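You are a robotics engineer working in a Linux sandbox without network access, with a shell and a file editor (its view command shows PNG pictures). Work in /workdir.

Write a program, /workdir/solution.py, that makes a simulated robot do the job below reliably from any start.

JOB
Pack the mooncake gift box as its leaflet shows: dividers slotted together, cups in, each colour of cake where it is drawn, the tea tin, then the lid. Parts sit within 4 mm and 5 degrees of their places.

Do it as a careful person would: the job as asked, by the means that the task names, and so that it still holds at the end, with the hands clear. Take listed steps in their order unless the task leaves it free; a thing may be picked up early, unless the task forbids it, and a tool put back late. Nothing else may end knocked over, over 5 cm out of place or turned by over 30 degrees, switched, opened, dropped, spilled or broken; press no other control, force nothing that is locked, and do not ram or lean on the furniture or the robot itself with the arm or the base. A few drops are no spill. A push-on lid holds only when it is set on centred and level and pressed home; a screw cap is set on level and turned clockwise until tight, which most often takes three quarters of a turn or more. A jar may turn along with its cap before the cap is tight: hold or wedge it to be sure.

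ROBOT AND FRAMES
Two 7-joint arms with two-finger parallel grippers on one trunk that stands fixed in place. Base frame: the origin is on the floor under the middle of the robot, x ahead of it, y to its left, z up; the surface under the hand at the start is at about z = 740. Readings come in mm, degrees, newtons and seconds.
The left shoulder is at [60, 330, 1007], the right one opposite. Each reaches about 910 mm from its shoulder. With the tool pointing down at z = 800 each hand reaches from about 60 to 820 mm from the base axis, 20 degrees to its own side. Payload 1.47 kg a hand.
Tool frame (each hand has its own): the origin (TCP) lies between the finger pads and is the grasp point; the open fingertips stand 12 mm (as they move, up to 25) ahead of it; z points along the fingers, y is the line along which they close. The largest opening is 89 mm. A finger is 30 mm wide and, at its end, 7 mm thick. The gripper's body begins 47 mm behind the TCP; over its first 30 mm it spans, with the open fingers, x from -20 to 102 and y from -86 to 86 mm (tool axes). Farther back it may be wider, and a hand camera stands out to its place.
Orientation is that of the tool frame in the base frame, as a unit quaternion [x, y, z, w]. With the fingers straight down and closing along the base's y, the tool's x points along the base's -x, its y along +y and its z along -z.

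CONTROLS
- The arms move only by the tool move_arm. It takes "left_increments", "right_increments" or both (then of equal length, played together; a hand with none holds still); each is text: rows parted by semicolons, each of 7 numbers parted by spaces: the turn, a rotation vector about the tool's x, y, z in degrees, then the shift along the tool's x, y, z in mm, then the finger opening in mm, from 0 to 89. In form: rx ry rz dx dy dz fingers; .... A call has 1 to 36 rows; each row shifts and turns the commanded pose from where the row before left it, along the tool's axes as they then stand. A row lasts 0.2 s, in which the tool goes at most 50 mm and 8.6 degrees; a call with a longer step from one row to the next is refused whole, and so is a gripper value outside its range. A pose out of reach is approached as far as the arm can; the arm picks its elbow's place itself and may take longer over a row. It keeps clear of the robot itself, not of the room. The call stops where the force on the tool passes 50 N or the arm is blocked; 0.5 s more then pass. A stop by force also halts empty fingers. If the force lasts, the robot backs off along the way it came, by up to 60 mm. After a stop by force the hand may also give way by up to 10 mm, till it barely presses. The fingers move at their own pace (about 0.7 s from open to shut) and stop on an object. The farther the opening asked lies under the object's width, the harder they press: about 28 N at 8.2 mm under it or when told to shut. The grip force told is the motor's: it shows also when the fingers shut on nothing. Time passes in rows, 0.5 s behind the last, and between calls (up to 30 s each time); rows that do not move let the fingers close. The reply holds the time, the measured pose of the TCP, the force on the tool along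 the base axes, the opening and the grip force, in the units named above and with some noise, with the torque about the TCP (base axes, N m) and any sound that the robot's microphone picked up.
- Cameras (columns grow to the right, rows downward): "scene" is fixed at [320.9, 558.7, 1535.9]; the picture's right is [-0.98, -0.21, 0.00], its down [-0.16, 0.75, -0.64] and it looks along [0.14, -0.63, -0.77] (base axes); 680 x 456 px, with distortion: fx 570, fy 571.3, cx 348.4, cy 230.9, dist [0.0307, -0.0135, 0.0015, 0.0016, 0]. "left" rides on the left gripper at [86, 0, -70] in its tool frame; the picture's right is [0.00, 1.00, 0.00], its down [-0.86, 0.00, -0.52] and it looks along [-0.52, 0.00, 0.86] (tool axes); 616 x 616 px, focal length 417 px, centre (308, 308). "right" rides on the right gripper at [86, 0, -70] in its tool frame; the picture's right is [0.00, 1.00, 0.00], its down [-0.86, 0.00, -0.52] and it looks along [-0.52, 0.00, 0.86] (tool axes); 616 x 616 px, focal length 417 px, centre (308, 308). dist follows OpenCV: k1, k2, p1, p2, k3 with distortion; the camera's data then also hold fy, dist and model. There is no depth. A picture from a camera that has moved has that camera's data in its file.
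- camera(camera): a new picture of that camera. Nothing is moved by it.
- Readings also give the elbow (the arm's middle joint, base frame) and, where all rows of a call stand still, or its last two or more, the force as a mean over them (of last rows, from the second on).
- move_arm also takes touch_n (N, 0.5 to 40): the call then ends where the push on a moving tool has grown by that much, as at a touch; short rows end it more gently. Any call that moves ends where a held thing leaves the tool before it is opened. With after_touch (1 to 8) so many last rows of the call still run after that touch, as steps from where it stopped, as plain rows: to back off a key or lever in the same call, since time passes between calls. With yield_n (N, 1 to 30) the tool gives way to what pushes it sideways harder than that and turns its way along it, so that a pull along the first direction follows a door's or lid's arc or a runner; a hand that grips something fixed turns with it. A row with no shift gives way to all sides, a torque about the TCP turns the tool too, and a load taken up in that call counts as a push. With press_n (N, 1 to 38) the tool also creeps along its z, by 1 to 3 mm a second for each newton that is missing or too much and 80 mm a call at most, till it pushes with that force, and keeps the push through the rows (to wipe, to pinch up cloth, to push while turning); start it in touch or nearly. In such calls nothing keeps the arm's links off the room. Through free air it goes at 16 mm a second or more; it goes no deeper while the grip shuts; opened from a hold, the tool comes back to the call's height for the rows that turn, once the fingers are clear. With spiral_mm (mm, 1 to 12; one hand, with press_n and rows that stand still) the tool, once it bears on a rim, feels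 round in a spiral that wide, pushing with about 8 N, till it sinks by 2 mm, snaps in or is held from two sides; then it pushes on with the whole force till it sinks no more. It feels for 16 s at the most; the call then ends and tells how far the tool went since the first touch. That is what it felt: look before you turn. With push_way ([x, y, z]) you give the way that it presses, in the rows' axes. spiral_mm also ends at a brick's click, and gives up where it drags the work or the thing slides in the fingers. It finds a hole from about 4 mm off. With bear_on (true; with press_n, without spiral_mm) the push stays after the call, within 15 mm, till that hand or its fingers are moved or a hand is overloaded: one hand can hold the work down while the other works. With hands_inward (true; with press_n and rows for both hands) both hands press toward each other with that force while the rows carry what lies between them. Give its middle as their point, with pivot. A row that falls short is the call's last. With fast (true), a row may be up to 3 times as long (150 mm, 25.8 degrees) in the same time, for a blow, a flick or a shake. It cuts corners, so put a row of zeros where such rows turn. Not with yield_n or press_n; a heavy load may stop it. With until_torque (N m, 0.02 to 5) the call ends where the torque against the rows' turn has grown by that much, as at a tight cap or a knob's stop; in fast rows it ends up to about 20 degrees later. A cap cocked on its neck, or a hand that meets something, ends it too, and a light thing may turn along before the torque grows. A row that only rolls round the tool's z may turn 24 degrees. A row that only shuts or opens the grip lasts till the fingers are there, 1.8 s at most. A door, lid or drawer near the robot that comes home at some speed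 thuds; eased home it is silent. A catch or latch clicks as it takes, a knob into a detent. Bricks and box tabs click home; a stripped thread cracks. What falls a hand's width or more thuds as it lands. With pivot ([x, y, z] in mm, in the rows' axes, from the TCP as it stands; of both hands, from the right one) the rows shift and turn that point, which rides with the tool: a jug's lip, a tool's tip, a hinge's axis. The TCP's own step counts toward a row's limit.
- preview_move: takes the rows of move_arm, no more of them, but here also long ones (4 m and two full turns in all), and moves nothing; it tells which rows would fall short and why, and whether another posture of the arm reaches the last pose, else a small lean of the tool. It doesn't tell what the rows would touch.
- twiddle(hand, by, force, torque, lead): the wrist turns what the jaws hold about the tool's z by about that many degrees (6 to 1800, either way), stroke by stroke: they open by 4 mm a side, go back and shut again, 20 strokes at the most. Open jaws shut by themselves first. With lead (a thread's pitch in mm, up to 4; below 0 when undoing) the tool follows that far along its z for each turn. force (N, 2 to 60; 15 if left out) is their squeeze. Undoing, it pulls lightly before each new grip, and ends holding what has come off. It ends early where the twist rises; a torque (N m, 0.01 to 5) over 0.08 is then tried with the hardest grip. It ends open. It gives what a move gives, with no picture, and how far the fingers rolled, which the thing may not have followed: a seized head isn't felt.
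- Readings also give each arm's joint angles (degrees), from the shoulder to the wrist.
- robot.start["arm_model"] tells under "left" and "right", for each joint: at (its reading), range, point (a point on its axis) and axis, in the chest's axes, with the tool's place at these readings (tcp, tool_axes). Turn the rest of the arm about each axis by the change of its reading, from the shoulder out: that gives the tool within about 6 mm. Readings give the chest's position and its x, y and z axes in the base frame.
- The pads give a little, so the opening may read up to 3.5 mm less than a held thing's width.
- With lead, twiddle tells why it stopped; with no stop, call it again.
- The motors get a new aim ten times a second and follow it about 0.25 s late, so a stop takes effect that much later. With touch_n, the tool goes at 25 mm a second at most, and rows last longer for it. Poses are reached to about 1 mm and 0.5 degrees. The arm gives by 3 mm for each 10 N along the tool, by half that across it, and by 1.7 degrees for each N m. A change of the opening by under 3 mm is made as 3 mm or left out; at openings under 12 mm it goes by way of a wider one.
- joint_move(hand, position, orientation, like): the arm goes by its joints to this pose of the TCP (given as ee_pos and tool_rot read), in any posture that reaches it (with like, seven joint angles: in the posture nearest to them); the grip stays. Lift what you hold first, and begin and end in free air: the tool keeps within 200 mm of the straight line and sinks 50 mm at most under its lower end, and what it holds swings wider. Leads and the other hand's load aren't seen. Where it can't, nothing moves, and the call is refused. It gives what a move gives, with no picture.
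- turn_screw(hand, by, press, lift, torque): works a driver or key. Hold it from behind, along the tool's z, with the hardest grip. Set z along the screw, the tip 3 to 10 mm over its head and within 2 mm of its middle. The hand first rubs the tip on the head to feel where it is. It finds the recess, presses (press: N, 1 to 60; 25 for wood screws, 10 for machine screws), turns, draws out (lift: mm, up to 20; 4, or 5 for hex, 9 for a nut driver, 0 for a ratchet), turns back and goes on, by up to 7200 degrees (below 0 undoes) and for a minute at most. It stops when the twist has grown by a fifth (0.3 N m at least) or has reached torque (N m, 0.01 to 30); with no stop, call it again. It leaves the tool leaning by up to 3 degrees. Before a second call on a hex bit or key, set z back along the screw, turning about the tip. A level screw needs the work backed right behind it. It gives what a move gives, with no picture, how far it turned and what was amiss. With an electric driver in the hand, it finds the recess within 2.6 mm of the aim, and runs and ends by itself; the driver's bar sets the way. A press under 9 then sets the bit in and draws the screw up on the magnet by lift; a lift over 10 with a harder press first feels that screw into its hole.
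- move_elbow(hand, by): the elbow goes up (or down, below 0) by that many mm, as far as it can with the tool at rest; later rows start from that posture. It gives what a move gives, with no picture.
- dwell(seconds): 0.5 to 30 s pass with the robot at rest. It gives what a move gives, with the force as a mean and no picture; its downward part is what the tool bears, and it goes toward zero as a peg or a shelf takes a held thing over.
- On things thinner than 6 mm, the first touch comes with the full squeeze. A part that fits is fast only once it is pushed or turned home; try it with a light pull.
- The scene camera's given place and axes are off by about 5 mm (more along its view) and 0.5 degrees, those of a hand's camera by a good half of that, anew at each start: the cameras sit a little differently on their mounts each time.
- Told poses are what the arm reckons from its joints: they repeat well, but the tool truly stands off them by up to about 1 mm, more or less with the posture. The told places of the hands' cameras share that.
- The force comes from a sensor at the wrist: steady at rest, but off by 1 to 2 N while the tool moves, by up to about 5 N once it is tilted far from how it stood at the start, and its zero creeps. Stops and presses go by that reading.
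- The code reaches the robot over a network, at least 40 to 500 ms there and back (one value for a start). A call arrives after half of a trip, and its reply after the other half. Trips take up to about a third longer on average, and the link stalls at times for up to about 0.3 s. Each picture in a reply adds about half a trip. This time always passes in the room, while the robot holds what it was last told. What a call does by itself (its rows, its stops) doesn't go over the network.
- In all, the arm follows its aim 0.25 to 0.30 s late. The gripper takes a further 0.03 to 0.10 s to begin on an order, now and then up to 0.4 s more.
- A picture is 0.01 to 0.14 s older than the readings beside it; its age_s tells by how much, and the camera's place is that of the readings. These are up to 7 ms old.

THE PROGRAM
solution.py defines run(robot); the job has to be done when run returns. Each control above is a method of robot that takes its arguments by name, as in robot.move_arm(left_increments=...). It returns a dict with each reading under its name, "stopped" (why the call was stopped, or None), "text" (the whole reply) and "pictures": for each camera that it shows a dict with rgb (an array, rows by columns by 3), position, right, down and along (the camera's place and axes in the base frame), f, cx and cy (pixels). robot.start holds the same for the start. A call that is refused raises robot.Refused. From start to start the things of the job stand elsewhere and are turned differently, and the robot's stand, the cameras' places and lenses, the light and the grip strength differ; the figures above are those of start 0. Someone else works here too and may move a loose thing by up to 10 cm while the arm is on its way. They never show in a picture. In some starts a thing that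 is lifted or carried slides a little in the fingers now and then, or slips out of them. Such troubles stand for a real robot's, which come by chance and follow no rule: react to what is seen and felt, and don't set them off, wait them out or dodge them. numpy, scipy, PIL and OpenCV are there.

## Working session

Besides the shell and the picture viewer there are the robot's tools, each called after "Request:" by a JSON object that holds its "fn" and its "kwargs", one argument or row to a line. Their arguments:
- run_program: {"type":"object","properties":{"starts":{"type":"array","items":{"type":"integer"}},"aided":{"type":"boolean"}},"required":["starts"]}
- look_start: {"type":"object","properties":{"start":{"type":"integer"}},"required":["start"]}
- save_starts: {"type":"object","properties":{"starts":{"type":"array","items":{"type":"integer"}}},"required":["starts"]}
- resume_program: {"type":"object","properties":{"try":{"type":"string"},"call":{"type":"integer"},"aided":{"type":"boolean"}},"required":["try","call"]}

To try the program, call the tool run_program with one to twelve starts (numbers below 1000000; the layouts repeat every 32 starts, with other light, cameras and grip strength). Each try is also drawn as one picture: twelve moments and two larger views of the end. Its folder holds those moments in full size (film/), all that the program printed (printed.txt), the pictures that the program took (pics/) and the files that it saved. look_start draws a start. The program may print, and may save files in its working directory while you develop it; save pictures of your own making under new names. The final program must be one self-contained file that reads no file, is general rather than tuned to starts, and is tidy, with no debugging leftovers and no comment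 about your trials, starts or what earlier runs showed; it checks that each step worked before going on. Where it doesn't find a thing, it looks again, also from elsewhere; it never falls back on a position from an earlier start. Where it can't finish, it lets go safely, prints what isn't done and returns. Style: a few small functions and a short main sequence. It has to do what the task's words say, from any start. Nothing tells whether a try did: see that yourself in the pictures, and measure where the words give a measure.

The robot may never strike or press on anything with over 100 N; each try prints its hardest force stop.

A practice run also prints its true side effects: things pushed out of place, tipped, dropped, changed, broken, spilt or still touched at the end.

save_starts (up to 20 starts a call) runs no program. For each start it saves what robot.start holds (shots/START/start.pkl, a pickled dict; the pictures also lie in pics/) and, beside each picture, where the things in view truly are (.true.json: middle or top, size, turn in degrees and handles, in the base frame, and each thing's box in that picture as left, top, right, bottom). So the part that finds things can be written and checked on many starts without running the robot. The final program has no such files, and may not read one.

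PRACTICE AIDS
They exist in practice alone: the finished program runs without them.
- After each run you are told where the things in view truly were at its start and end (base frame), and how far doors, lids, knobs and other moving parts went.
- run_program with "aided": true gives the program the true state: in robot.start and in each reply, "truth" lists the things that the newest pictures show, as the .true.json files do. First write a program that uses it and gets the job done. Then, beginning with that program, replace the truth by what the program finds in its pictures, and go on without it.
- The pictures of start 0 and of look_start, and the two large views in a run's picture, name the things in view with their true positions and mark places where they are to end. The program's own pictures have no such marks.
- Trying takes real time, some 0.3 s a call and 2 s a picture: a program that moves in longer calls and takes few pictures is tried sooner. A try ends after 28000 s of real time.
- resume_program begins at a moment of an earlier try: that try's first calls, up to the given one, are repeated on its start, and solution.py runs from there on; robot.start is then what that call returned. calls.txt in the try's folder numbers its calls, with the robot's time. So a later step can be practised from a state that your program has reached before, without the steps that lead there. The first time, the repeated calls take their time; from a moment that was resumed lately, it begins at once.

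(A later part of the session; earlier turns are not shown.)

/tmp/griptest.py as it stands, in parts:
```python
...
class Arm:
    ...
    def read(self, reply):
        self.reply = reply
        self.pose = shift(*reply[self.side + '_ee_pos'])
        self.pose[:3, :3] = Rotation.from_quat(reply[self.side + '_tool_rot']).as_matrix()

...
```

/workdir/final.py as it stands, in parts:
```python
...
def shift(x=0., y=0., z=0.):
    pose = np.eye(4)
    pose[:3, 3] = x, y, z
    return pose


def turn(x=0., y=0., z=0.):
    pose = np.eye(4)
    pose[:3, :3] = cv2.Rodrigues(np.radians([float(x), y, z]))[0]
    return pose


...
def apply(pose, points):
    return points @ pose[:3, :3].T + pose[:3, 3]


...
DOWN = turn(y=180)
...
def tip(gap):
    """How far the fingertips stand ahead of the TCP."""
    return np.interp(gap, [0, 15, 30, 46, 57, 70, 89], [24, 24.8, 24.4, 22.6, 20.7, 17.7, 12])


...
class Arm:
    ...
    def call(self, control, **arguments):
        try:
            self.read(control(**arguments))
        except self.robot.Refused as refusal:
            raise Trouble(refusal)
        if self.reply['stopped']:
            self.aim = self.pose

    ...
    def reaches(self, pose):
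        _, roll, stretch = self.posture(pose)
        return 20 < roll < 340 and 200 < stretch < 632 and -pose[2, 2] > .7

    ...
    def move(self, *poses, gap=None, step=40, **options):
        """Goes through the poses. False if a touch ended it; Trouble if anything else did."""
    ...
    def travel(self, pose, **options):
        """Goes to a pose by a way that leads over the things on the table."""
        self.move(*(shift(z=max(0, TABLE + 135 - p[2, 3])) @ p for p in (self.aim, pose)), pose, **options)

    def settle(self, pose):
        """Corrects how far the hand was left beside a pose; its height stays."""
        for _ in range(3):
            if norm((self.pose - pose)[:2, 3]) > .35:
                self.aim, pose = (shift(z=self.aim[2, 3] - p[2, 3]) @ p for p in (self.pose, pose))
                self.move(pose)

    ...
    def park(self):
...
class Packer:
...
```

```bash
cd /workdir && cat > g1.py <<'E'
import glob,re,numpy as np
allv=[]
for d in sorted(glob.glob('runs/019_*')+glob.glob('runs/02[1-4]_*')):
    t=open(d+'/log.txt').read()
    fm=[float(m) for m in re.findall(r'grip 0 \([^)]*\): [\d.]+ ([\d.]+)',t)]
    g=[(float(a),float(b),float(c)) for a,b,c in re.findall(r'grip 40 \(([\d.]+)s\): ([\d.]+) ([\d.]+)',t) if float(c)>1.2]
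    if not g: continue
    k=np.median(fm)/8.2
    print(d[5:], f'k={k:.2f}', ' '.join(f'{f/k:.2f}({dt})' for dt,gap,f in g))
    allv+=[(f/k,k) for _,_,f in g]
a=np.array(allv); print(len(a), np.sort(a[:,0])[:25].round(2))
E
python3 g1.py
```

```text
019_start1 k=3.12 1.67(2.4) 2.02(2.1) 1.83(2.2) 2.08(2.5) 2.05(1.9) 2.66(1.9)
019_start10 k=3.05 2.16(2.2) 2.91(1.6) 2.85(2.1) 3.01(1.6) 2.26(1.8)
019_start23 k=2.70 2.92(2.1) 3.18(2.2) 3.15(1.5) 3.04(1.9) 2.22(2.0)
019_start4 k=3.07 2.12(2.0) 2.41(1.6) 2.21(1.4) 1.63(1.4) 2.34(1.5) 2.54(1.6) 2.47(1.6)
019_start9 k=3.02 2.35(2.0) 1.92(2.0) 2.15(1.8) 1.98(2.2) 2.05(1.9)
021_start4 k=3.06 2.16(1.5) 2.09(1.6) 2.22(1.4) 1.99(1.3) 2.03(1.4) 2.78(1.4) 2.03(1.6) 2.61(1.8) 2.68(1.6)
021_start44 k=3.05 1.74(1.8) 2.23(1.7) 2.07(1.8) 1.97(1.7) 2.13(1.8)
021_start46 k=3.00 2.87(2.2) 2.43(2.2) 2.03(2.2) 1.77(3.0) 1.93(2.2)
021_start47 k=3.05 2.26(1.6) 2.85(1.6) 2.20(1.7) 1.64(1.4) 2.85(1.5)
021_start48 k=3.04 2.66(1.9) 2.23(1.5) 2.83(1.5) 2.07(1.7) 2.46(1.5)
021_start49 k=2.89 2.11(1.7) 2.49(1.6) 2.18(1.4) 2.42(1.6) 2.21(1.4)
021_start50 k=2.55 2.75(1.4) 2.71(1.6) 1.92(2.4) 2.51(2.1) 2.67(2.2)
022_start51 k=3.05 1.80(1.6) 2.20(1.6) 1.97(1.7) 2.16(1.4) 2.36(1.5) 2.36(1.7) 1.90(1.6)
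022_start52 k=3.05 2.32(1.4) 2.59(1.6) 3.04(1.6) 2.16(1.4) 2.62(1.6)
022_start53 k=3.04 2.21(2.0) 2.31(2.4) 2.80(1.8) 2.57(1.8) 1.75(1.9)
022_start54 k=2.29 2.01(1.9) 2.40(1.7) 2.18(1.8) 1.88(1.7) 2.01(1.7)
022_start56 k=3.04 2.83(1.6) 2.57(1.9) 3.10(2.0) 2.80(1.6) 2.83(1.6)
022_start57 k=3.08 2.34(2.5) 2.24(2.0) 2.44(2.3) 2.37(2.4) 1.95(2.0)
022_start58 k=3.07 2.38(1.6) 2.64(1.6) 2.54(2.1) 2.12(1.5) 2.22(2.1)
023_start59 k=3.03 2.41(1.7) 3.00(1.7) 2.57(2.1) 2.57(1.8) 2.67(1.8)
023_start60 k=3.07 2.15(1.9) 2.90(1.7) 2.28(1.4) 2.67(1.6) 2.64(1.6)
023_start61 k=2.72 2.32(2.1) 1.73(1.8) 2.17(1.8) 2.24(1.8) 2.57(2.0)
023_start62 k=2.35 2.80(1.4) 2.25(1.7) 2.29(1.5) 2.97(1.5) 1.87(1.5)
023_start63 k=2.70 2.19(1.8) 2.26(1.9) 2.45(2.1) 1.37(1.7) 1.45(1.9) 2.15(1.8) 2.30(2.2)
023_start66 k=2.43 2.97(1.6) 2.84(1.5) 1.85(1.7) 2.47(1.5) 1.94(1.5) 3.54(1.6) 2.68(1.6)
023_start67 k=3.07 1.92(1.8) 2.34(1.5) 1.98(1.9) 1.72(1.8) 1.43(1.5) 1.98(1.5)
023_start69 k=3.02 2.45(1.6) 2.28(1.6) 2.22(1.6) 2.28(1.6) 2.08(1.6)
023_start70 k=3.05 2.26(1.6) 2.07(1.6) 2.92(1.4) 2.56(1.6) 2.72(1.6)
023_start71 k=3.06 1.70(1.7) 1.89(1.7) 2.19(1.4) 2.16(1.6) 1.73(1.4) 2.03(1.4)
023_start72 k=3.05 1.64(1.8) 2.00(1.7) 2.42(1.8) 2.03(1.7) 2.16(1.6) 1.51(1.6)
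023_start75 k=2.34 3.07(1.5) 3.03(1.4) 3.12(1.6) 2.90(1.6) 2.99(1.9) 2.26(1.4)
024_start73 k=2.10 3.00(1.9) 2.86(2.1) 2.57(1.8) 2.34(1.6) 2.29(1.6) 2.96(1.9)
024_start74 k=3.04 2.01(2.0) 2.93(2.1) 2.54(2.0) 2.90(1.8) 2.96(2.3) 2.04(1.8) 2.34(2.1)
024_start77 k=3.04 2.31(2.0) 2.21(2.3) 2.27(2.7) 2.21(2.0) 2.14(1.8) 1.65(1.8)
024_start87 k=3.04 1.51(1.5) 2.00(1.5) 2.20(1.5) 1.87(1.7) 2.00(1.5) 2.04(1.7) 1.41(1.5)
198 [1.37 1.41 1.43 1.45 1.51 1.51 1.63 1.64 1.64 1.65 1.67 1.7  1.72 1.73
 1.73 1.74 1.75 1.77 1.8  1.83 1.85 1.87 1.87 1.88 1.89]
```

```bash
cd /workdir && cat > gt2.py <<'E'


def run(robot):
    out = open('log.txt', 'w')
    p = Packer(robot); arm = p.arms[1]; p.arms[0].park(); arm.park()
    arm.travel(shift(580, -480, 1090) @ turn(z=90) @ DOWN)
    T = robot.camera(camera='right')['truth']
    box = [o for o in robot.start['truth'] if o['name'] == 'mooncake box'][0]

    def g(*gaps, moving=False):
        arm.gap = gaps[-1]; t0 = arm.reply['t']
        arm.call(robot.move_arm, right_increments=';'.join(f'0 0 0 {.3 * moving * (-1) ** i} 0 0 {x}' for i, x in enumerate(gaps)))
        return f"{arm.reply['right_finger_gap']:.1f}/{arm.reply['right_grasp_force']:.1f}({arm.reply['t'] - t0:.1f})"

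    for t in [t for t in T if t['name'] in ('mooncake', 'tea tin') and t['tilt'] < 3 and t['centre'][0] < 700]:
        c = np.array(t['centre'], float)
        tin = t['name'] == 'tea tin'
        others = np.array([o['centre'] for o in T if o is not t and o['name'] in ('mooncake', 'cake cup', 'tea tin')])
        top = None
        for yaw in range(0, 360, 15):
            P = shift(*c[:2], c[2] + .5 + 15.5 - 13.5) @ turn(z=yaw) @ DOWN @ shift(z=-tip(40))
            if arm.reaches(P) and arm.reaches(shift(z=90) @ P):
                room = min(norm(others[:, :2] - apply(P, np.array([0, s * 38., 0]))[:2], axis=1).min() for s in (1, -1))
                if top is None or room > top[0]: top = room, P, yaw
        if top is None or top[0] < 48 or c[1] > box['centre'][1] - 165: continue
        P = top[1]
        arm.travel(shift(z=70) @ P, gap=70 if tin else 62); arm.move(P, step=5, touch_n=4); arm.settle(P)
        if tin:
            for x in (52, 51):
                for name, rows, moving in (('base', [x] * 3, 0), ('s+1', [x, x + 1, x + 1], 0), ('s-1', [x, x - 1, x - 1], 0), ('s+.3', [x, x + .3, x + .3], 0),
                                           ('s+2', [x, x + 2, x + 2], 0),
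                                           ('m1+1', [x] + [x + 1] * 5, 1), ('m2+1', [x] * 2 + [x + 1] * 4, 1), ('m3+1', [x] * 3 + [x + 1] * 3, 1),
                                           ('m2+2', [x] * 2 + [x + 2] * 4, 1), ('m2+.3', [x] * 2 + [x + .3] * 4, 1), ('m2-1', [x] * 2 + [x - 1] * 4, 1),
                                           ('jit', [x, x + .3] * 4, 1)):
                    res = []
                    for _ in range(2):
                        g(70); res.append(g(*rows, moving=moving) + ' ' + g(*rows[-1:] * 4))
                    print('tin', x, name, ' | '.join(res), file=out, flush=True)
            g(70)
        else:
            row = []
            for k in range(16):
                row.append(g(40, 40, 40))
                g(51); arm.move(shift(z=3) @ P, P @ turn(z=(k * 3.5) % 22.5 - 11), gap=62); g(62)
            print('cake', *row, file=out, flush=True)
        arm.move(shift(z=70) @ P)
E
cat final.py gt2.py > solution.py && python3 -m py_compile solution.py
```

```text
(no output)
```

Request:
{"fn": "run_program", "kwargs": {
  "starts": [1,60],
  "aided": true
}}

```text
start 1: the program ran to its end; ended at 568 s after 354 calls; force stops 0; side effects: gift green broken; gift pink broken; gift purple broken; picture: runs/027_start1/film.png
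truly, at the start (base frame, mm): long divider middle [550.0, 258.0, 770.0], turned -90.0 degrees; short divider middle [460.0, 259.0, 770.0], turned -90.0 degrees; short divider middle [505.0, 258.0, 770.0], turned -90.0 degrees; cake cup middle [693.0, 52.0, 761.0], turned -90.0 degrees; mooncake middle [570.0, -349.0, 767.0], turned 83.0 degrees; cake cup middle [725.0, -93.0, 761.0], turned 170.0 degrees; mooncake middle [571.0, -193.0, 767.0], turned 162.0 degrees; cake cup middle [763.0, -374.0, 758.0], turned 80.0 degrees; mooncake middle [765.0, -282.0, 767.0], turned 82.0 degrees; cake cup middle [652.0, -215.0, 761.0], turned 127.0 degrees; mooncake middle [467.0, -316.0, 767.0], turned -34.0 degrees; cake cup middle [656.0, -330.0, 761.0], turned -99.0 degrees; mooncake middle [431.0, -33.0, 767.0], turned -178.0 degrees; tea tin middle [481.0, -236.0, 772.0], turned -90.0 degrees; mooncake box lid middle [675.0, 242.0, 774.0], turned -90.0 degrees; mooncake box middle [543.0, 8.0, 776.0], turned -90.0 degrees
truly, at the end (base frame, mm): long divider middle [550.0, 258.0, 770.0], turned -90.0 degrees; short divider middle [460.0, 259.0, 770.0], turned -90.0 degrees; short divider middle [505.0, 258.0, 770.0], turned -90.0 degrees; cake cup middle [693.0, 52.0, 761.0], turned -90.0 degrees; mooncake middle [570.0, -349.0, 767.0], turned 83.0 degrees; cake cup middle [725.0, -93.0, 761.0], turned 170.0 degrees; mooncake middle [572.0, -193.0, 767.0], turned 162.0 degrees; mooncake middle [765.0, -282.0, 767.0], turned 82.0 degrees; cake cup middle [652.0, -215.0, 761.0], turned 127.0 degrees; mooncake middle [467.0, -317.0, 767.0], turned -34.0 degrees; mooncake middle [431.0, -33.0, 767.0], turned -178.0 degrees; tea tin middle [481.0, -236.0, 772.0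], turned -92.0 degrees; mooncake box lid middle [675.0, 242.0, 774.0], turned -90.0 degrees; mooncake box middle [543.0, 8.0, 776.0], turned -90.0 degrees; mooncake board middle [598.0, 8.0, 751.0], turned -90.0 degrees

start 60: the program ran to its end; ended at 344 s after 280 calls; force stops 0; side effects: none; picture: runs/027_start60/film.png
truly, at the start (base frame, mm): long divider middle [608.0, 157.0, 770.0], turned -96.0 degrees; short divider middle [519.0, 167.0, 770.0], turned -96.0 degrees; short divider middle [564.0, 162.0, 770.0], turned -96.0 degrees; cake cup middle [731.0, -62.0, 761.0], turned -96.0 degrees; mooncake middle [551.0, -443.0, 767.0], turned -108.0 degrees; cake cup middle [753.0, -156.0, 761.0], turned -66.0 degrees; mooncake middle [620.0, -348.0, 767.0], turned -5.0 degrees; cake cup middle [712.0, -241.0, 761.0], turned -96.0 degrees; mooncake middle [623.0, -417.0, 767.0], turned 165.0 degrees; cake cup middle [726.0, -358.0, 761.0], turned -8.0 degrees; mooncake middle [511.0, -241.0, 767.0], turned 138.0 degrees; cake cup middle [714.0, -465.0, 761.0], turned -142.0 degrees; mooncake middle [625.0, -261.0, 767.0], turned -139.0 degrees; tea tin middle [428.0, -316.0, 770.0], turned 60.0 degrees; mooncake box lid middle [731.0, 129.0, 774.0], turned -96.0 degrees; mooncake box middle [577.0, -91.0, 776.0], turned -96.0 degrees
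truly, at the end (base frame, mm): long divider middle [608.0, 157.0, 770.0], turned -96.0 degrees; short divider middle [519.0, 167.0, 770.0], turned -96.0 degrees; short divider middle [564.0, 162.0, 770.0], turned -96.0 degrees; cake cup middle [731.0, -62.0, 761.0], turned -96.0 degrees; mooncake middle [552.0, -443.0, 767.0], turned -112.0 degrees; cake cup middle [753.0, -156.0, 761.0], turned -66.0 degrees; mooncake middle [621.0, -348.0, 767.0], turned -4.0 degrees; cake cup middle [712.0, -241.0, 761.0], turned -96.0 degrees; mooncake middle [624.0, -417.0, 767.0], turned 165.0 degrees; cake cup middle [726.0, -358.0, 761.0], turned -8.0 degrees; mooncake middle [511.0, -241.0, 767.0], turned 138.0 degrees; cake cup middle [714.0, -465.0, 761.0], turned -142.0 degrees; mooncake middle [625.0, -261.0, 767.0], turned -141.0 degrees; tea tin middle [427.0, -316.0, 770.0], turned 60.0 degrees; mooncake box lid middle [731.0, 129.0, 774.0], turned -96.0 degrees; mooncake box middle [577.0, -91.0, 776.0], turned -96.0 degrees
```

```bash
cd /workdir && for s in 1 60; do echo == $s; cat runs/027_start$s/log.txt; cat runs/027_start$s/printed.txt; done
```

```text
== 1
cake 41.2/3.4(2.3) 38.1/0.1(2.2) 40.9/1.0(1.6) 40.0/1.3(1.6) 40.3/0.5(1.9) 40.3/0.2(1.9) 40.3/0.1(1.6) 40.9/1.0(1.7) 40.3/1.3(1.6) 40.3/0.5(1.6) 40.3/0.5(1.6) 40.0/1.0(1.6) 40.0/0.3(1.6) 40.3/1.0(1.6) 40.3/0.6(1.6) 40.0/1.9(1.6)
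cake 41.2/6.3(2.4) 42.0/4.6(2.6) 40.3/0.6(2.3) 40.3/0.1(1.6) 40.0/0.5(1.6) 40.0/0.4(1.7) 40.3/0.7(1.6) 40.0/0.0(1.8) 40.0/0.3(1.6) 40.0/0.0(1.6) 40.0/0.1(1.8) 40.0/0.1(1.6) 40.0/0.0(1.8) 40.0/0.0(1.7) 40.0/0.7(1.6) 40.0/0.1(1.7)
cake 41.7/5.4(2.3) 42.0/4.8(2.4) 41.7/5.9(2.2) 40.9/2.3(2.2) 40.3/2.3(1.6) 40.3/0.5(2.0) 40.0/0.1(2.0) 40.0/0.0(1.8) 40.0/0.1(1.6) 40.0/0.0(1.6) 40.0/0.2(1.8) 40.0/0.1(1.6) 40.0/0.1(1.6) 40.0/0.0(1.6) 40.3/0.7(1.7) 40.3/0.1(1.8)
tin 52 base 53.2/27.2(1.6) 53.2/27.7(1.6) | 53.2/27.6(1.9) 53.2/27.2(1.6)
tin 52 s+1 53.2/2.6(1.7) 53.2/2.3(1.6) | 53.2/2.9(1.7) 53.2/2.7(1.6)
tin 52 s-1 53.2/17.5(2.3) 53.2/17.5(1.6) | 53.2/17.2(1.6) 53.2/17.0(1.7)
tin 52 s+.3 53.2/27.2(1.8) 53.2/27.3(1.7) | 53.2/26.7(1.8) 53.2/27.2(1.7)
tin 52 s+2 53.2/3.2(1.6) 53.2/2.3(1.6) | 54.3/0.1(2.4) 54.3/0.1(1.6)
tin 52 m1+1 53.2/1.4(2.3) 53.2/1.5(1.6) | 53.2/2.8(2.2) 53.2/2.6(1.6)
tin 52 m2+1 53.2/0.0(2.3) 53.2/0.0(1.6) | 53.2/1.1(2.6) 53.2/0.4(1.6)
tin 52 m3+1 53.2/0.2(2.7) 53.2/0.2(1.7) | 53.2/0.2(3.1) 53.2/0.8(1.7)
tin 52 m2+2 54.0/0.0(2.7) 54.0/0.0(1.6) | 54.3/0.0(2.4) 54.3/0.1(1.7)
tin 52 m2+.3 53.2/27.0(2.2) 53.2/27.0(1.7) | 53.2/26.9(2.4) 53.2/26.9(1.7)
tin 52 m2-1 53.2/17.2(2.4) 53.2/16.4(1.6) | 53.2/17.5(2.3) 53.2/17.4(1.6)
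tin 52 jit 53.2/26.6(2.8) 53.2/26.9(1.6) | 53.2/27.4(2.6) 53.2/27.2(1.9)
tin 51 base 53.2/17.7(1.7) 53.2/17.8(1.6) | 53.2/18.0(1.8) 53.2/17.9(1.7)
tin 51 s+1 53.2/26.7(2.4) 53.2/27.1(1.6) | 53.2/26.5(1.6) 53.2/27.3(1.6)
tin 51 s-1 53.2/18.0(1.8) 53.2/18.2(1.6) | 53.2/17.3(2.0) 53.2/17.5(1.6)
tin 51 s+.3 53.2/18.1(2.1) 53.2/17.7(1.6) | 53.2/18.0(1.9) 53.2/17.4(1.6)
tin 51 s+2 53.2/4.4(1.6) 53.2/4.9(1.7) | 53.2/0.0(2.4) 53.2/0.1(1.8)
tin 51 m1+1 53.2/4.2(2.2) 53.2/4.5(1.6) | 53.2/5.3(2.2) 53.2/5.7(1.6)
tin 51 m2+1 53.2/21.9(2.4) 53.2/27.0(1.7) | 53.2/27.5(2.9) 53.2/26.8(1.6)
tin 51 m3+1 53.2/26.8(3.1) 53.2/27.2(1.6) | 53.2/26.9(2.7) 53.2/27.0(1.7)
tin 51 m2+2 53.2/0.0(2.5) 53.2/0.1(1.6) | 53.2/0.1(2.6) 53.2/0.1(1.7)
tin 51 m2+.3 53.2/18.3(2.2) 53.2/18.2(1.7) | 53.2/18.2(2.3) 53.2/17.7(1.6)
tin 51 m2-1 53.2/18.2(2.6) 53.2/18.0(1.6) | 53.2/17.8(2.4) 53.2/18.4(1.6)
tin 51 jit 53.2/18.2(2.6) 53.2/18.2(1.6) | 53.2/17.8(2.7) 53.2/17.6(1.6)
== 60
cake 42.9/8.9(1.5) 41.4/6.2(1.7) 42.2/7.4(2.0) 42.2/7.9(1.6) 42.5/8.9(1.6) 42.5/9.1(2.1) 42.5/9.5(1.4) 42.5/9.0(1.4) 41.4/6.7(1.4) 42.2/8.2(1.6) 42.5/8.0(1.6) 42.5/8.7(1.6) 42.5/9.0(1.9) 42.5/10.3(1.4) 42.2/6.5(1.8) 42.2/7.2(2.0)
cake 42.5/7.3(1.5) 42.5/8.8(2.0) 42.5/10.2(1.6) 42.5/8.1(1.8) 42.2/8.8(1.4) 41.4/6.7(1.4) 42.2/6.7(1.6) 42.5/7.0(1.6) 42.9/9.0(2.1) 42.5/8.4(1.6) 42.2/8.9(1.4) 42.2/6.7(1.4) 42.2/6.8(1.4) 42.2/7.8(2.0) 42.9/9.0(1.6) 42.5/8.9(2.0)
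cake 41.4/6.8(1.4) 42.5/8.9(1.6) 42.5/7.4(1.6) 42.5/6.7(2.0) 41.4/6.8(1.5) 42.5/6.0(1.6) 42.5/8.3(1.4) 42.5/8.9(1.6) 42.5/8.3(1.4) 42.2/8.6(1.8) 41.4/6.0(1.4) 41.4/7.8(1.4) 42.2/8.2(1.6) 42.5/9.4(1.6) 42.9/7.6(1.6) 42.2/8.6(1.7)
cake 42.9/8.0(2.1) 41.4/6.0(1.6) 42.5/6.4(1.6) 42.2/8.7(1.4) 42.9/8.0(1.6) 42.5/9.5(1.4) 42.5/9.8(1.4) 42.5/9.4(1.6) 41.4/6.4(1.9) 42.2/8.2(2.0) 42.5/7.9(1.6) 42.5/9.7(1.6) 42.5/9.6(1.6) 42.5/9.4(2.0) 42.2/7.2(1.6) 41.4/7.7(1.5)
```

```bash
cd /workdir && cat > gt3.py <<'E'


def run(robot):
    out = open('log.txt', 'w')
    p = Packer(robot); arm = p.arms[1]; p.arms[0].park(); arm.park()
    arm.travel(shift(580, -480, 1090) @ turn(z=90) @ DOWN)
    T = robot.camera(camera='right')['truth']

    def g(*gaps, moving=False):
        arm.gap = gaps[-1]; t0 = arm.reply['t']
        arm.call(robot.move_arm, right_increments=';'.join(f'0 0 0 {.3 * moving * (-1) ** i} 0 0 {x}' for i, x in enumerate(gaps)))
        return f"{arm.reply['right_grasp_force']:.1f}"

    for t in [t for t in T if t['name'] in ('tea tin',)]:
        c = np.array(t['centre'], float)
        others = np.array([o['centre'] for o in T if o is not t and o['name'] in ('mooncake', 'cake cup', 'tea tin')])
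        top = None
        for yaw in range(0, 360, 15):
            P = shift(*c[:2], c[2] + 20.5 - 9) @ turn(z=yaw) @ DOWN @ shift(z=-tip(53))
            if arm.reaches(P) and arm.reaches(shift(z=90) @ P):
                room = min(norm(others[:, :2] - apply(P, np.array([0, s * 48., 0]))[:2], axis=1).min() for s in (1, -1))
                if top is None or room > top[0]: top = room, P, yaw
        P = top[1]
        arm.travel(shift(z=70) @ P, gap=70); arm.move(P, step=5, touch_n=4); arm.settle(P)
        print('max', g(40, 40), arm.reply['right_finger_gap'], file=out)
        for x in (51.3,):
            print('from', x, *[f'{o}:' + (g(o, o) and g(x, x)) for o in np.r_[57:89.1:1.5]], file=out, flush=True)
        for o in (66, 74):
            print('ask from', o, *[f'{x:.1f}:' + (g(o, o) and g(x, x)) for x in np.r_[52.6:51.3:-.15]], file=out, flush=True)
        for moving in (0, 1):
            for d in (.2, .4, .6, .8):
                print('ramp', moving, d, *[g(66, 66) and g(*(51.5 - d * np.arange(n)), *[51.5 - d * (n - 1)] * (6 - n), moving=moving) for n in (2, 3, 6)], file=out, flush=True)
        g(70)
        arm.move(shift(z=70) @ P)
E
cat final.py gt3.py > solution.py && python3 -m py_compile solution.py
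```

```text
(no output)
```

Request:
{"fn": "run_program", "kwargs": {
  "starts": [1,56],
  "aided": true
}}

```text
start 1: the program ran to its end; ended at 245 s after 140 calls; force stops 0; side effects: none; picture: runs/028_start1/film.png
truly, at the start (base frame, mm): long divider middle [550.0, 258.0, 770.0], turned -90.0 degrees; short divider middle [460.0, 259.0, 770.0], turned -90.0 degrees; short divider middle [505.0, 258.0, 770.0], turned -90.0 degrees; cake cup middle [693.0, 52.0, 761.0], turned -90.0 degrees; mooncake middle [570.0, -349.0, 767.0], turned 83.0 degrees; cake cup middle [725.0, -93.0, 761.0], turned 170.0 degrees; mooncake middle [571.0, -193.0, 767.0], turned 162.0 degrees; cake cup middle [763.0, -374.0, 758.0], turned 80.0 degrees; mooncake middle [765.0, -282.0, 767.0], turned 82.0 degrees; cake cup middle [652.0, -215.0, 761.0], turned 127.0 degrees; mooncake middle [467.0, -316.0, 767.0], turned -34.0 degrees; cake cup middle [656.0, -330.0, 761.0], turned -99.0 degrees; mooncake middle [431.0, -33.0, 767.0], turned -178.0 degrees; tea tin middle [481.0, -236.0, 772.0], turned -90.0 degrees; mooncake box lid middle [675.0, 242.0, 774.0], turned -90.0 degrees; mooncake box middle [543.0, 8.0, 776.0], turned -90.0 degrees
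truly, at the end (base frame, mm): long divider middle [550.0, 258.0, 770.0], turned -90.0 degrees; short divider middle [460.0, 259.0, 770.0], turned -90.0 degrees; short divider middle [505.0, 258.0, 770.0], turned -90.0 degrees; cake cup middle [693.0, 52.0, 761.0], turned -90.0 degrees; mooncake middle [570.0, -349.0, 767.0], turned 83.0 degrees; cake cup middle [725.0, -93.0, 761.0], turned 170.0 degrees; mooncake middle [571.0, -193.0, 767.0], turned 162.0 degrees; mooncake middle [765.0, -282.0, 767.0], turned 82.0 degrees; cake cup middle [652.0, -215.0, 761.0], turned 127.0 degrees; mooncake middle [467.0, -316.0, 767.0], turned -34.0 degrees; mooncake middle [431.0, -33.0, 767.0], turned -178.0 degrees; tea tin middle [481.0, -236.0, 772.0], turned -92.0 degrees; mooncake box lid middle [675.0, 242.0, 774.0], turned -90.0 degrees; mooncake box middle [543.0, 8.0, 776.0], turned -90.0 degrees; mooncake board middle [598.0, 8.0, 751.0], turned -90.0 degrees

start 56: the program ran to its end; ended at 211 s after 140 calls; force stops 0; side effects: none; picture: runs/028_start56/film.png
truly, at the start (base frame, mm): long divider middle [592.0, 211.0, 770.0], turned -91.0 degrees; short divider middle [502.0, 213.0, 770.0], turned -91.0 degrees; short divider middle [547.0, 212.0, 770.0], turned -91.0 degrees; cake cup middle [461.0, 75.0, 759.0], turned -11.0 degrees; mooncake middle [695.0, -382.0, 767.0], turned 87.0 degrees; cake cup middle [768.0, -95.0, 761.0], turned -48.0 degrees; mooncake middle [481.0, -199.0, 767.0], turned -71.0 degrees; cake cup middle [732.0, -175.0, 761.0], turned -91.0 degrees; mooncake middle [605.0, -284.0, 767.0], turned -51.0 degrees; cake cup middle [700.0, -270.0, 761.0], turned -112.0 degrees; mooncake middle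 [530.0, -396.0, 767.0], turned -90.0 degrees; cake cup middle [769.0, -392.0, 761.0], turned -160.0 degrees; mooncake middle [606.0, -204.0, 767.0], turned -11.0 degrees; tea tin middle [520.0, -283.0, 772.0], turned -91.0 degrees; mooncake box lid middle [716.0, 195.0, 774.0], turned -91.0 degrees; mooncake box middle [583.0, -38.0, 776.0], turned -91.0 degrees
truly, at the end (base frame, mm): long divider middle [592.0, 211.0, 770.0], turned -91.0 degrees; short divider middle [502.0, 213.0, 770.0], turned -91.0 degrees; short divider middle [547.0, 212.0, 770.0], turned -91.0 degrees; cake cup middle [460.0, 75.0, 758.0], turned -10.0 degrees; mooncake middle [695.0, -382.0, 767.0], turned 87.0 degrees; cake cup middle [768.0, -95.0, 761.0], turned -48.0 degrees; mooncake middle [481.0, -199.0, 767.0], turned -71.0 degrees; cake cup middle [732.0, -175.0, 761.0], turned -91.0 degrees; mooncake middle [605.0, -284.0, 767.0], turned -51.0 degrees; cake cup middle [700.0, -270.0, 761.0], turned -112.0 degrees; mooncake middle [530.0, -396.0, 767.0], turned -90.0 degrees; cake cup middle [769.0, -392.0, 761.0], turned -160.0 degrees; mooncake middle [606.0, -204.0, 767.0], turned -11.0 degrees; tea tin middle [521.0, -284.0, 772.0], turned -93.0 degrees; mooncake box lid middle [716.0, 195.0, 774.0], turned -91.0 degrees; mooncake box middle [583.0, -38.0, 776.0], turned -91.0 degrees
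```

```bash
cd /workdir && for s in 1 56; do echo == $s; cat runs/028_start$s/log.txt; cat runs/028_start$s/printed.txt; done
```

```text
== 1
max 28.1 53.5
from 51.3 57.0:17.9 58.5:18.7 60.0:18.5 61.5:18.4 63.0:17.7 64.5:18.4 66.0:18.4 67.5:17.9 69.0:18.0 70.5:18.4 72.0:17.6 73.5:18.2 75.0:17.8 76.5:18.1 78.0:17.1 79.5:18.1 81.0:17.6 82.5:17.6 84.0:18.2 85.5:18.1 87.0:18.0 88.5:17.9
ask from 66 52.6:2.2 52.5:2.3 52.3:2.8 52.2:18.1 52.0:18.1 51.9:17.7 51.7:18.9 51.6:18.0 51.4:17.7
ask from 74 52.6:1.7 52.5:2.9 52.3:2.3 52.2:27.1 52.0:18.1 51.9:18.2 51.7:17.8 51.6:17.5 51.4:17.8
ramp 0 0.2 18.1 18.2 17.9
ramp 0 0.4 18.2 18.4 18.1
ramp 0 0.6 18.2 18.2 18.1
ramp 0 0.8 18.2 17.7 22.2
ramp 1 0.2 18.0 17.2 18.1
ramp 1 0.4 18.4 18.4 18.4
ramp 1 0.6 18.3 17.8 18.4
ramp 1 0.8 18.5 18.2 22.1
== 56
max 28.2 53.6
from 51.3 57.0:18.7 58.5:18.0 60.0:18.2 61.5:18.1 63.0:18.0 64.5:17.5 66.0:18.3 67.5:18.1 69.0:18.2 70.5:17.9 72.0:18.3 73.5:17.9 75.0:18.6 76.5:18.3 78.0:18.4 79.5:17.9 81.0:18.6 82.5:18.4 84.0:18.1 85.5:18.6 87.0:18.3 88.5:17.7
ask from 66 52.6:1.5 52.5:2.5 52.3:3.1 52.2:18.5 52.0:18.6 51.9:18.3 51.7:18.3 51.6:18.3 51.4:18.6
ask from 74 52.6:1.9 52.5:2.8 52.3:2.8 52.2:18.7 52.0:19.0 51.9:18.5 51.7:18.5 51.6:18.6 51.4:18.3
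ramp 0 0.2 18.3 17.7 19.2
ramp 0 0.4 18.5 17.8 17.9
ramp 0 0.6 18.5 18.3 18.2
ramp 0 0.8 18.0 18.5 18.7
ramp 1 0.2 18.1 18.1 18.3
ramp 1 0.4 18.2 18.2 18.2
ramp 1 0.6 18.5 18.2 18.4
ramp 1 0.8 18.4 18.3 18.6
```

```bash
cd /workdir && for d in runs/015_start5 runs/016_start33 runs/016_start37 runs/017_start65; do echo "== $d"; grep -v "tin\|air" $d/log.txt | sed -E 's/\(([0-9.]+)\) [0-9.\/ ]+(\||$)/(\1) /g' | cut -c1-150; done; python3 - <<'E'
s=open('/workdir/gt2.py').read()
a=s.index("        if tin:\n"); b=s.index("        arm.move(shift(z=70) @ P)\n",a)
s=s[:a]+'''        row = []
        seq = ([40] + [39] * 13, [39.5] * 14, [40, 39] + [38] * 12)[n % 3]; n += 1
        for k, x in enumerate(seq):
            row.append(f'{x}:' + g(x, x, x))
            g(51); arm.move(shift(z=3) @ P, P @ turn(z=(k * 3.5) % 22.5 - 11), gap=62)
        print('cake', c, *row, file=out, flush=True)
'''+s[b:]
s=s.replace("if t['name'] in ('mooncake', 'tea tin') and","if t['name'] in ('mooncake',) and").replace("    def g(","    n = 0\n\n    def g(")
open('/workdir/gt4.py','w').write(s)
E
cat final.py gt4.py > solution.py && python3 -m py_compile solution.py
```

```text
== runs/015_start5
mooncake [ 645. -342.  767.] rel yaw 80.0
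   41 42.9/4.2(1.1)  42.5/5.5(1.6)  42.9/4.2(1.0)  41.4/9.0(1.6) 
   41 42.9/3.7(1.1)  42.9/4.9(1.1)  42.5/4.8(1.1)  42.9/3.4(1.3) 
   41 42.5/5.0(1.1)  42.9/3.9(1.1)  42.5/4.4(1.1)  42.9/3.6(1.1) 
   gauge 41 42.5/4.4(1.1) 
mooncake [ 486. -154.  767.] rel yaw 87.0
   42.5 43.7/3.2(1.0)  43.7/3.2(1.1)  44.0/2.6(1.0)  44.0/3.4(1.0) 
   42.5 44.0/2.3(1.1)  44.0/2.6(1.1)  44.0/2.4(1.1)  44.0/2.3(1.1) 
   42.5 44.0/2.9(1.1)  44.0/2.4(1.1)  44.0/2.5(1.1)  44.0/3.4(1.1) 
   gauge 41 43.3/5.3(1.1) 
mooncake [ 625. -216.  767.] rel yaw 87.0
   40 42.9/6.9(1.3)  42.9/7.6(1.8)  42.9/7.3(1.9)  42.9/7.3(1.6) 
   40 42.9/6.5(1.6)  42.5/7.8(1.8)  42.9/7.7(1.8)  42.5/7.4(1.8) 
   40 42.9/7.6(1.6)  42.9/7.3(1.6)  42.9/7.5(1.6)  42.9/8.1(1.8) 
   gauge 41 42.9/6.2(1.1) 
mooncake [ 617. -135.  767.] rel yaw 25.0
   41.5 43.3/4.5(1.1)  42.9/5.7(1.8)  43.3/4.2(1.3)  43.3/5.2(1.1) 
   41.5 43.3/3.4(1.3)  43.3/4.0(1.1)  43.3/3.5(1.3)  43.3/4.6(1.1) 
   41.5 43.3/4.3(1.1)  43.3/4.0(1.0)  43.3/4.0(1.1)  43.3/4.6(1.1) 
   gauge 41 42.9/5.0(1.0) 
== runs/016_start33
mooncake [ 570. -349.  767.] rel yaw 22.0
   43.5 42.8/15.0(1.1)  44.0/0.0(1.0)  44.0/0.0(1.0)  44.0/0.1(1.3) 44.0/0.1 up 0.1 z0.0
   43.5 44.0/0.0(1.1)  44.0/0.0(1.0)  44.0/0.1(1.1)  44.0/0.1(1.0) 44.0/0.2 up 0.0 z0.0
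   43.5 44.0/0.0(1.0)  44.0/0.1(1.0)  44.0/0.0(1.0)  44.0/0.1(1.0) 44.0/0.1 up 0.1 z0.0
mooncake [ 571. -193.  767.] rel yaw 18.0
   44 44.5/0.6(1.3)  44.5/0.2(1.1)  44.0/1.2(1.0)  44.0/0.7(1.0) 44.0/0.1 up 0.8 z26.0
   44 44.5/0.5(1.2)  44.5/0.1(1.1)  44.0/0.9(1.0)  44.0/0.5(1.0) 44.0/0.7 up 0.8 z26.0
   44 44.5/0.5(1.0)  44.5/0.3(1.1)  44.5/0.0(1.0)  44.0/1.4(1.0) 44.0/0.8 up 1.2 z26.0
mooncake [ 467. -316.  767.] rel yaw 49.0
   43 43.5/2.2(1.0)  43.5/1.8(1.3)  42.8/17.2(1.0)  42.8/0.1(1.1) 42.8/0.1 up 0.2 z0.0
   43 42.8/0.0(1.0)  42.8/0.2(1.2)  42.8/0.1(1.1)  42.8/0.1(1.1) 42.8/0.0 up 0.1 z0.0
   43 42.8/0.2(1.1)  42.8/0.0(1.0)  42.8/0.0(1.1)  42.8/0.0(1.0) 42.8/0.1 up 0.1 z0.0
== runs/016_start37
mooncake [ 645. -342.  767.] rel yaw 80.0
   43.5 43.2/13.3(1.1)  43.9/1.2(1.2)  43.6/1.1(1.0)  43.9/1.0(1.1) 43.9/0.9 up 0.9 z26.0
   43.5 43.9/1.1(1.1)  43.6/1.7(1.0)  43.9/1.0(1.0)  43.9/1.1(1.0) 43.9/0.5 up 0.8 z26.0
   43.5 43.6/0.8(1.1)  43.9/0.3(1.1)  43.9/1.0(1.0)  43.6/1.6(1.0) 43.6/1.3 up 1.0 z25.0
mooncake [ 486. -154.  767.] rel yaw 87.0
   44 44.4/2.4(1.1)  41.5/19.6(1.1)  43.9/0.3(1.1)  43.9/0.1(1.1) 43.9/0.4 up 0.0 z0.0
   44 43.9/0.0(1.0)  43.9/0.1(1.0)  43.9/0.1(1.0)  43.9/0.0(1.2) 43.9/0.1 up 0.0 z0.0
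   44 43.9/0.0(1.1)  43.9/0.1(1.3)  43.9/0.1(1.1)  43.9/0.0(1.1) 43.9/0.1 up 0.1 z0.0
mooncake [ 625. -216.  767.] rel yaw 87.0
   43 43.6/4.8(1.0)  43.9/4.3(1.2)  43.9/3.0(1.0)  43.9/3.3(1.1) 44.4/3.2 up 2.8 z26.0
   43 44.4/2.5(1.1)  43.9/4.4(1.1)  43.9/4.3(1.1)  43.9/3.0(1.0) 43.9/3.4 up 3.3 z26.0
   43 43.9/3.0(1.3)  44.4/2.6(1.1)  43.9/4.2(1.1)  43.9/3.4(1.3) 43.9/4.3 up 4.4 z26.0
mooncake [ 617. -135.  767.] rel yaw 25.0
   43.5 41.5/20.3(1.2)  43.6/0.4(1.2)  43.6/0.1(1.0)  43.6/0.2(1.0) 43.6/0.0 up 0.0 z0.0
   43.5 43.6/0.0(1.1)  43.6/0.1(1.1)  43.6/0.1(1.0)  43.6/0.1(1.0) 43.6/0.0 up 0.0 z0.0
   43.5 43.6/0.1(1.1)  43.6/0.0(1.1)  43.6/0.1(1.1)  43.6/0.0(1.0) 43.6/0.0 up 0.0 z0.0
== runs/017_start65
mooncake [ 570. -349.  767.] rel yaw 22.0
   47.2 41 43.2/4.4(1.2)  43.2/4.2(1.2)  43.2/4.6(1.2)  43.2/4.0(1.1)  43.2/4.2(1.2)  43.2/3.5(1.2) 
   47.2 41 43.2/4.3(1.4)  43.2/3.8(1.2)  43.2/4.5(1.2)  43.2/4.0(1.2)  43.2/4.2(1.3)  43.2/4.2(1.1) 
   47.2 41 43.2/4.3(1.2)  43.2/4.3(1.2)  43.2/4.1(1.2)  43.2/3.6(1.2)  43.2/4.2(1.2)  43.2/3.7(1.2) 
mooncake [ 571. -193.  767.] rel yaw 18.0
   47.2 41 42.9/3.6(1.2)  42.9/3.9(1.1)  42.9/3.8(1.3)  42.9/4.3(1.2)  42.9/4.2(1.3)  42.9/4.2(1.2) 
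   47.2 41 42.9/3.6(1.2)  42.9/4.3(1.2)  43.2/3.3(1.2)  42.9/3.6(1.0)  42.9/3.6(1.2)  42.9/4.0(1.1) 
   47.2 41 43.2/2.8(1.4)  42.9/3.7(1.2)  42.9/3.8(1.2)  42.9/3.1(1.1)  42.9/3.2(1.3)  42.9/3.9(1.1) 
mooncake [ 467. -316.  767.] rel yaw 49.0
   46.6 40.4 42.9/4.4(1.1)  43.2/5.1(1.1)  42.9/5.5(1.2)  42.9/4.0(1.2)  42.9/5.2(1.1)  42.9/5.1(1.2) 
   46.6 40.4 43.2/4.0(1.1)  42.9/4.7(1.1)  42.9/4.4(1.1)  42.9/4.1(1.3)  42.9/4.2(1.1)  42.9/5.2(1.2) 
   46.6 40.4 42.9/4.4(1.3)  42.9/5.2(1.2)  42.9/4.3(1.2)  42.9/4.3(1.2)  42.9/3.5(1.2)  42.9/4.3(1.2) 
```

Request:
{"fn": "run_program", "kwargs": {
  "starts": [1,65],
  "aided": true
}}

```text
start 1: the program ran to its end; ended at 235 s after 142 calls; force stops 0; side effects: gift green broken; gift pink broken; gift purple broken; picture: runs/029_start1/film.png
truly, at the start (base frame, mm): long divider middle [550.0, 258.0, 770.0], turned -90.0 degrees; short divider middle [460.0, 259.0, 770.0], turned -90.0 degrees; short divider middle [505.0, 258.0, 770.0], turned -90.0 degrees; cake cup middle [693.0, 52.0, 761.0], turned -90.0 degrees; mooncake middle [570.0, -349.0, 767.0], turned 83.0 degrees; cake cup middle [725.0, -93.0, 761.0], turned 170.0 degrees; mooncake middle [571.0, -193.0, 767.0], turned 162.0 degrees; cake cup middle [763.0, -374.0, 758.0], turned 80.0 degrees; mooncake middle [765.0, -282.0, 767.0], turned 82.0 degrees; cake cup middle [652.0, -215.0, 761.0], turned 127.0 degrees; mooncake middle [467.0, -316.0, 767.0], turned -34.0 degrees; cake cup middle [656.0, -330.0, 761.0], turned -99.0 degrees; mooncake middle [431.0, -33.0, 767.0], turned -178.0 degrees; tea tin middle [481.0, -236.0, 772.0], turned -90.0 degrees; mooncake box lid middle [675.0, 242.0, 774.0], turned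 -90.0 degrees; mooncake box middle [543.0, 8.0, 776.0], turned -90.0 degrees
truly, at the end (base frame, mm): long divider middle [550.0, 258.0, 770.0], turned -90.0 degrees; short divider middle [460.0, 259.0, 770.0], turned -90.0 degrees; short divider middle [505.0, 258.0, 770.0], turned -90.0 degrees; cake cup middle [693.0, 52.0, 761.0], turned -90.0 degrees; mooncake middle [571.0, -349.0, 767.0], turned 83.0 degrees; cake cup middle [725.0, -93.0, 761.0], turned 170.0 degrees; mooncake middle [572.0, -193.0, 767.0], turned 162.0 degrees; mooncake middle [765.0, -282.0, 767.0], turned 82.0 degrees; cake cup middle [652.0, -215.0, 761.0], turned 127.0 degrees; mooncake middle [467.0, -317.0, 767.0], turned -34.0 degrees; cake cup middle [656.0, -330.0, 761.0], turned -99.0 degrees; mooncake middle [431.0, -33.0, 767.0], turned -178.0 degrees; tea tin middle [481.0, -236.0, 772.0], turned -90.0 degrees; mooncake box lid middle [675.0, 242.0, 774.0], turned -90.0 degrees; mooncake box middle [543.0, 8.0, 776.0], turned -90.0 degrees; mooncake board middle [598.0, 8.0, 751.0], turned -90.0 degrees

start 65: the program ran to its end; ended at 223 s after 145 calls; force stops 0; side effects: none; picture: runs/029_start65/film.png
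truly, at the start (base frame, mm): long divider middle [550.0, 258.0, 770.0], turned -90.0 degrees; short divider middle [460.0, 259.0, 770.0], turned -90.0 degrees; short divider middle [505.0, 258.0, 770.0], turned -90.0 degrees; cake cup middle [693.0, 52.0, 761.0], turned -90.0 degrees; mooncake middle [570.0, -349.0, 767.0], turned 83.0 degrees; cake cup middle [725.0, -93.0, 761.0], turned 170.0 degrees; mooncake middle [571.0, -193.0, 767.0], turned 162.0 degrees; cake cup middle [763.0, -374.0, 758.0], turned 80.0 degrees; mooncake middle [765.0, -282.0, 767.0], turned 82.0 degrees; cake cup middle [652.0, -215.0, 761.0], turned 127.0 degrees; mooncake middle [467.0, -316.0, 767.0], turned -34.0 degrees; cake cup middle [656.0, -330.0, 761.0], turned -99.0 degrees; mooncake middle [431.0, -33.0, 767.0], turned -178.0 degrees; tea tin middle [481.0, -236.0, 772.0], turned -90.0 degrees; mooncake box lid middle [675.0, 242.0, 774.0], turned -90.0 degrees; mooncake box middle [543.0, 8.0, 776.0], turned -90.0 degrees
truly, at the end (base frame, mm): long divider middle [550.0, 258.0, 770.0], turned -90.0 degrees; short divider middle [460.0, 259.0, 770.0], turned -90.0 degrees; short divider middle [505.0, 258.0, 770.0], turned -90.0 degrees; cake cup middle [693.0, 52.0, 761.0], turned -90.0 degrees; mooncake middle [571.0, -349.0, 767.0], turned 83.0 degrees; cake cup middle [725.0, -93.0, 761.0], turned 170.0 degrees; mooncake middle [572.0, -194.0, 767.0], turned 162.0 degrees; cake cup middle [763.0, -375.0, 758.0], turned 81.0 degrees; mooncake middle [765.0, -282.0, 767.0], turned 82.0 degrees; cake cup middle [652.0, -215.0, 761.0], turned 127.0 degrees; mooncake middle [466.0, -316.0, 767.0], turned -33.0 degrees; cake cup middle [656.0, -330.0, 761.0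], turned -99.0 degrees; mooncake middle [431.0, -33.0, 767.0], turned -178.0 degrees; tea tin middle [481.0, -236.0, 772.0], turned -90.0 degrees; mooncake box lid middle [675.0, 242.0, 774.0], turned -90.0 degrees; mooncake box middle [543.0, 8.0, 776.0], turned -90.0 degrees
```

```bash
cd /workdir && for s in 1 65; do echo == $s; cat runs/029_start$s/log.txt; cat runs/029_start$s/printed.txt; done
```

```text
== 1
cake [ 570. -349.  767.] 40:42.0/6.2(2.2) 39:41.7/10.3(1.8) 39:41.2/7.0(2.4) 39:40.9/8.3(1.9) 39:40.9/7.2(2.3) 39:40.9/6.3(2.2) 39:42.3/0.1(1.9) 39:39.5/0.5(1.9) 39:39.2/2.0(1.7) 39:38.9/0.0(1.9) 39:39.2/0.1(1.7) 39:39.2/0.2(1.9) 39:39.2/0.1(1.6) 39:39.2/0.0(1.6)
cake [ 571. -193.  767.] 39.5:41.7/7.2(1.9) 39.5:41.7/8.3(1.8) 39.5:42.0/7.4(2.2) 39.5:41.7/6.3(1.8) 39.5:41.2/7.3(1.9) 39.5:39.2/0.0(2.6) 39.5:40.0/0.7(1.6) 39.5:39.2/0.0(1.8) 39.5:39.5/0.6(1.8) 39.5:40.0/0.5(1.6) 39.5:39.5/0.1(1.6) 39.5:39.5/0.0(1.7) 39.5:39.5/0.1(1.7) 39.5:39.5/0.1(1.9)
cake [ 467. -316.  767.] 40:41.7/7.2(1.8) 39:40.9/7.0(1.8) 38:40.0/6.5(2.4) 38:40.0/6.2(2.3) 38:39.5/6.2(2.2) 38:39.2/5.1(1.8) 38:39.5/7.2(2.7) 38:40.0/6.4(1.8) 38:40.0/7.7(1.7) 38:39.5/7.4(2.4) 38:39.5/6.7(2.6) 38:39.2/5.8(1.6) 38:39.2/5.7(1.6) 38:39.5/6.4(2.3)
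== 65
cake [ 570. -349.  767.] 40:42.9/5.4(1.9) 39:42.9/7.9(1.5) 39:42.9/7.4(1.6) 39:42.9/6.8(1.8) 39:42.4/6.8(1.8) 39:42.4/6.2(1.6) 39:41.6/5.5(1.6) 39:42.1/6.5(1.6) 39:42.9/7.4(1.8) 39:42.9/7.0(1.5) 39:42.9/7.2(1.7) 39:42.4/7.4(1.8) 39:42.1/5.7(1.7) 39:42.1/6.2(1.8)
cake [ 571. -193.  767.] 39.5:42.4/4.9(1.6) 39.5:42.9/7.0(1.5) 39.5:42.9/5.9(1.8) 39.5:42.9/6.0(2.0) 39.5:42.4/5.4(1.5) 39.5:42.1/4.5(1.6) 39.5:42.4/5.4(1.8) 39.5:42.9/6.1(1.8) 39.5:42.9/6.8(1.8) 39.5:42.9/5.8(1.6) 39.5:42.4/6.1(1.7) 39.5:42.1/5.6(1.6) 39.5:42.4/4.4(1.8) 39.5:42.4/6.4(1.6)
cake [ 467. -316.  767.] 40:42.9/5.0(1.9) 39:42.9/6.9(1.5) 38:42.4/8.8(1.8) 38:42.4/8.3(1.6) 38:42.1/7.4(1.6) 38:41.6/7.7(1.8) 38:42.1/8.7(1.8) 38:42.1/8.1(1.9) 38:42.4/8.8(1.8) 38:42.4/8.6(1.8) 38:42.1/8.1(1.6) 38:41.6/7.6(1.6) 38:41.6/8.0(1.6) 38:42.1/8.7(1.8)
```

```bash
cd /workdir && python3 - <<'E'
s=open('/workdir/gt3.py').read()
a=s.index("        for x in (51.3,):"); b=s.index("        g(70)\n",a)
s=s[:a]+'''        for o in (62, 70, 78, 89):
            for a, b in ((51, 52), (50, 51), (50.7, 51), (49, 51), (47.5, 51), (40, 51)):
                print(o, a, b, *[g(o, o) and g(a, b, b, b, moving=True) + '>' + g(b, b) for _ in range(2)], file=out, flush=True)
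'''+s[b:]
open('/workdir/gt5.py','w').write(s)
E
cat final.py gt5.py > solution.py && python3 -m py_compile solution.py
```

```text
(no output)
```

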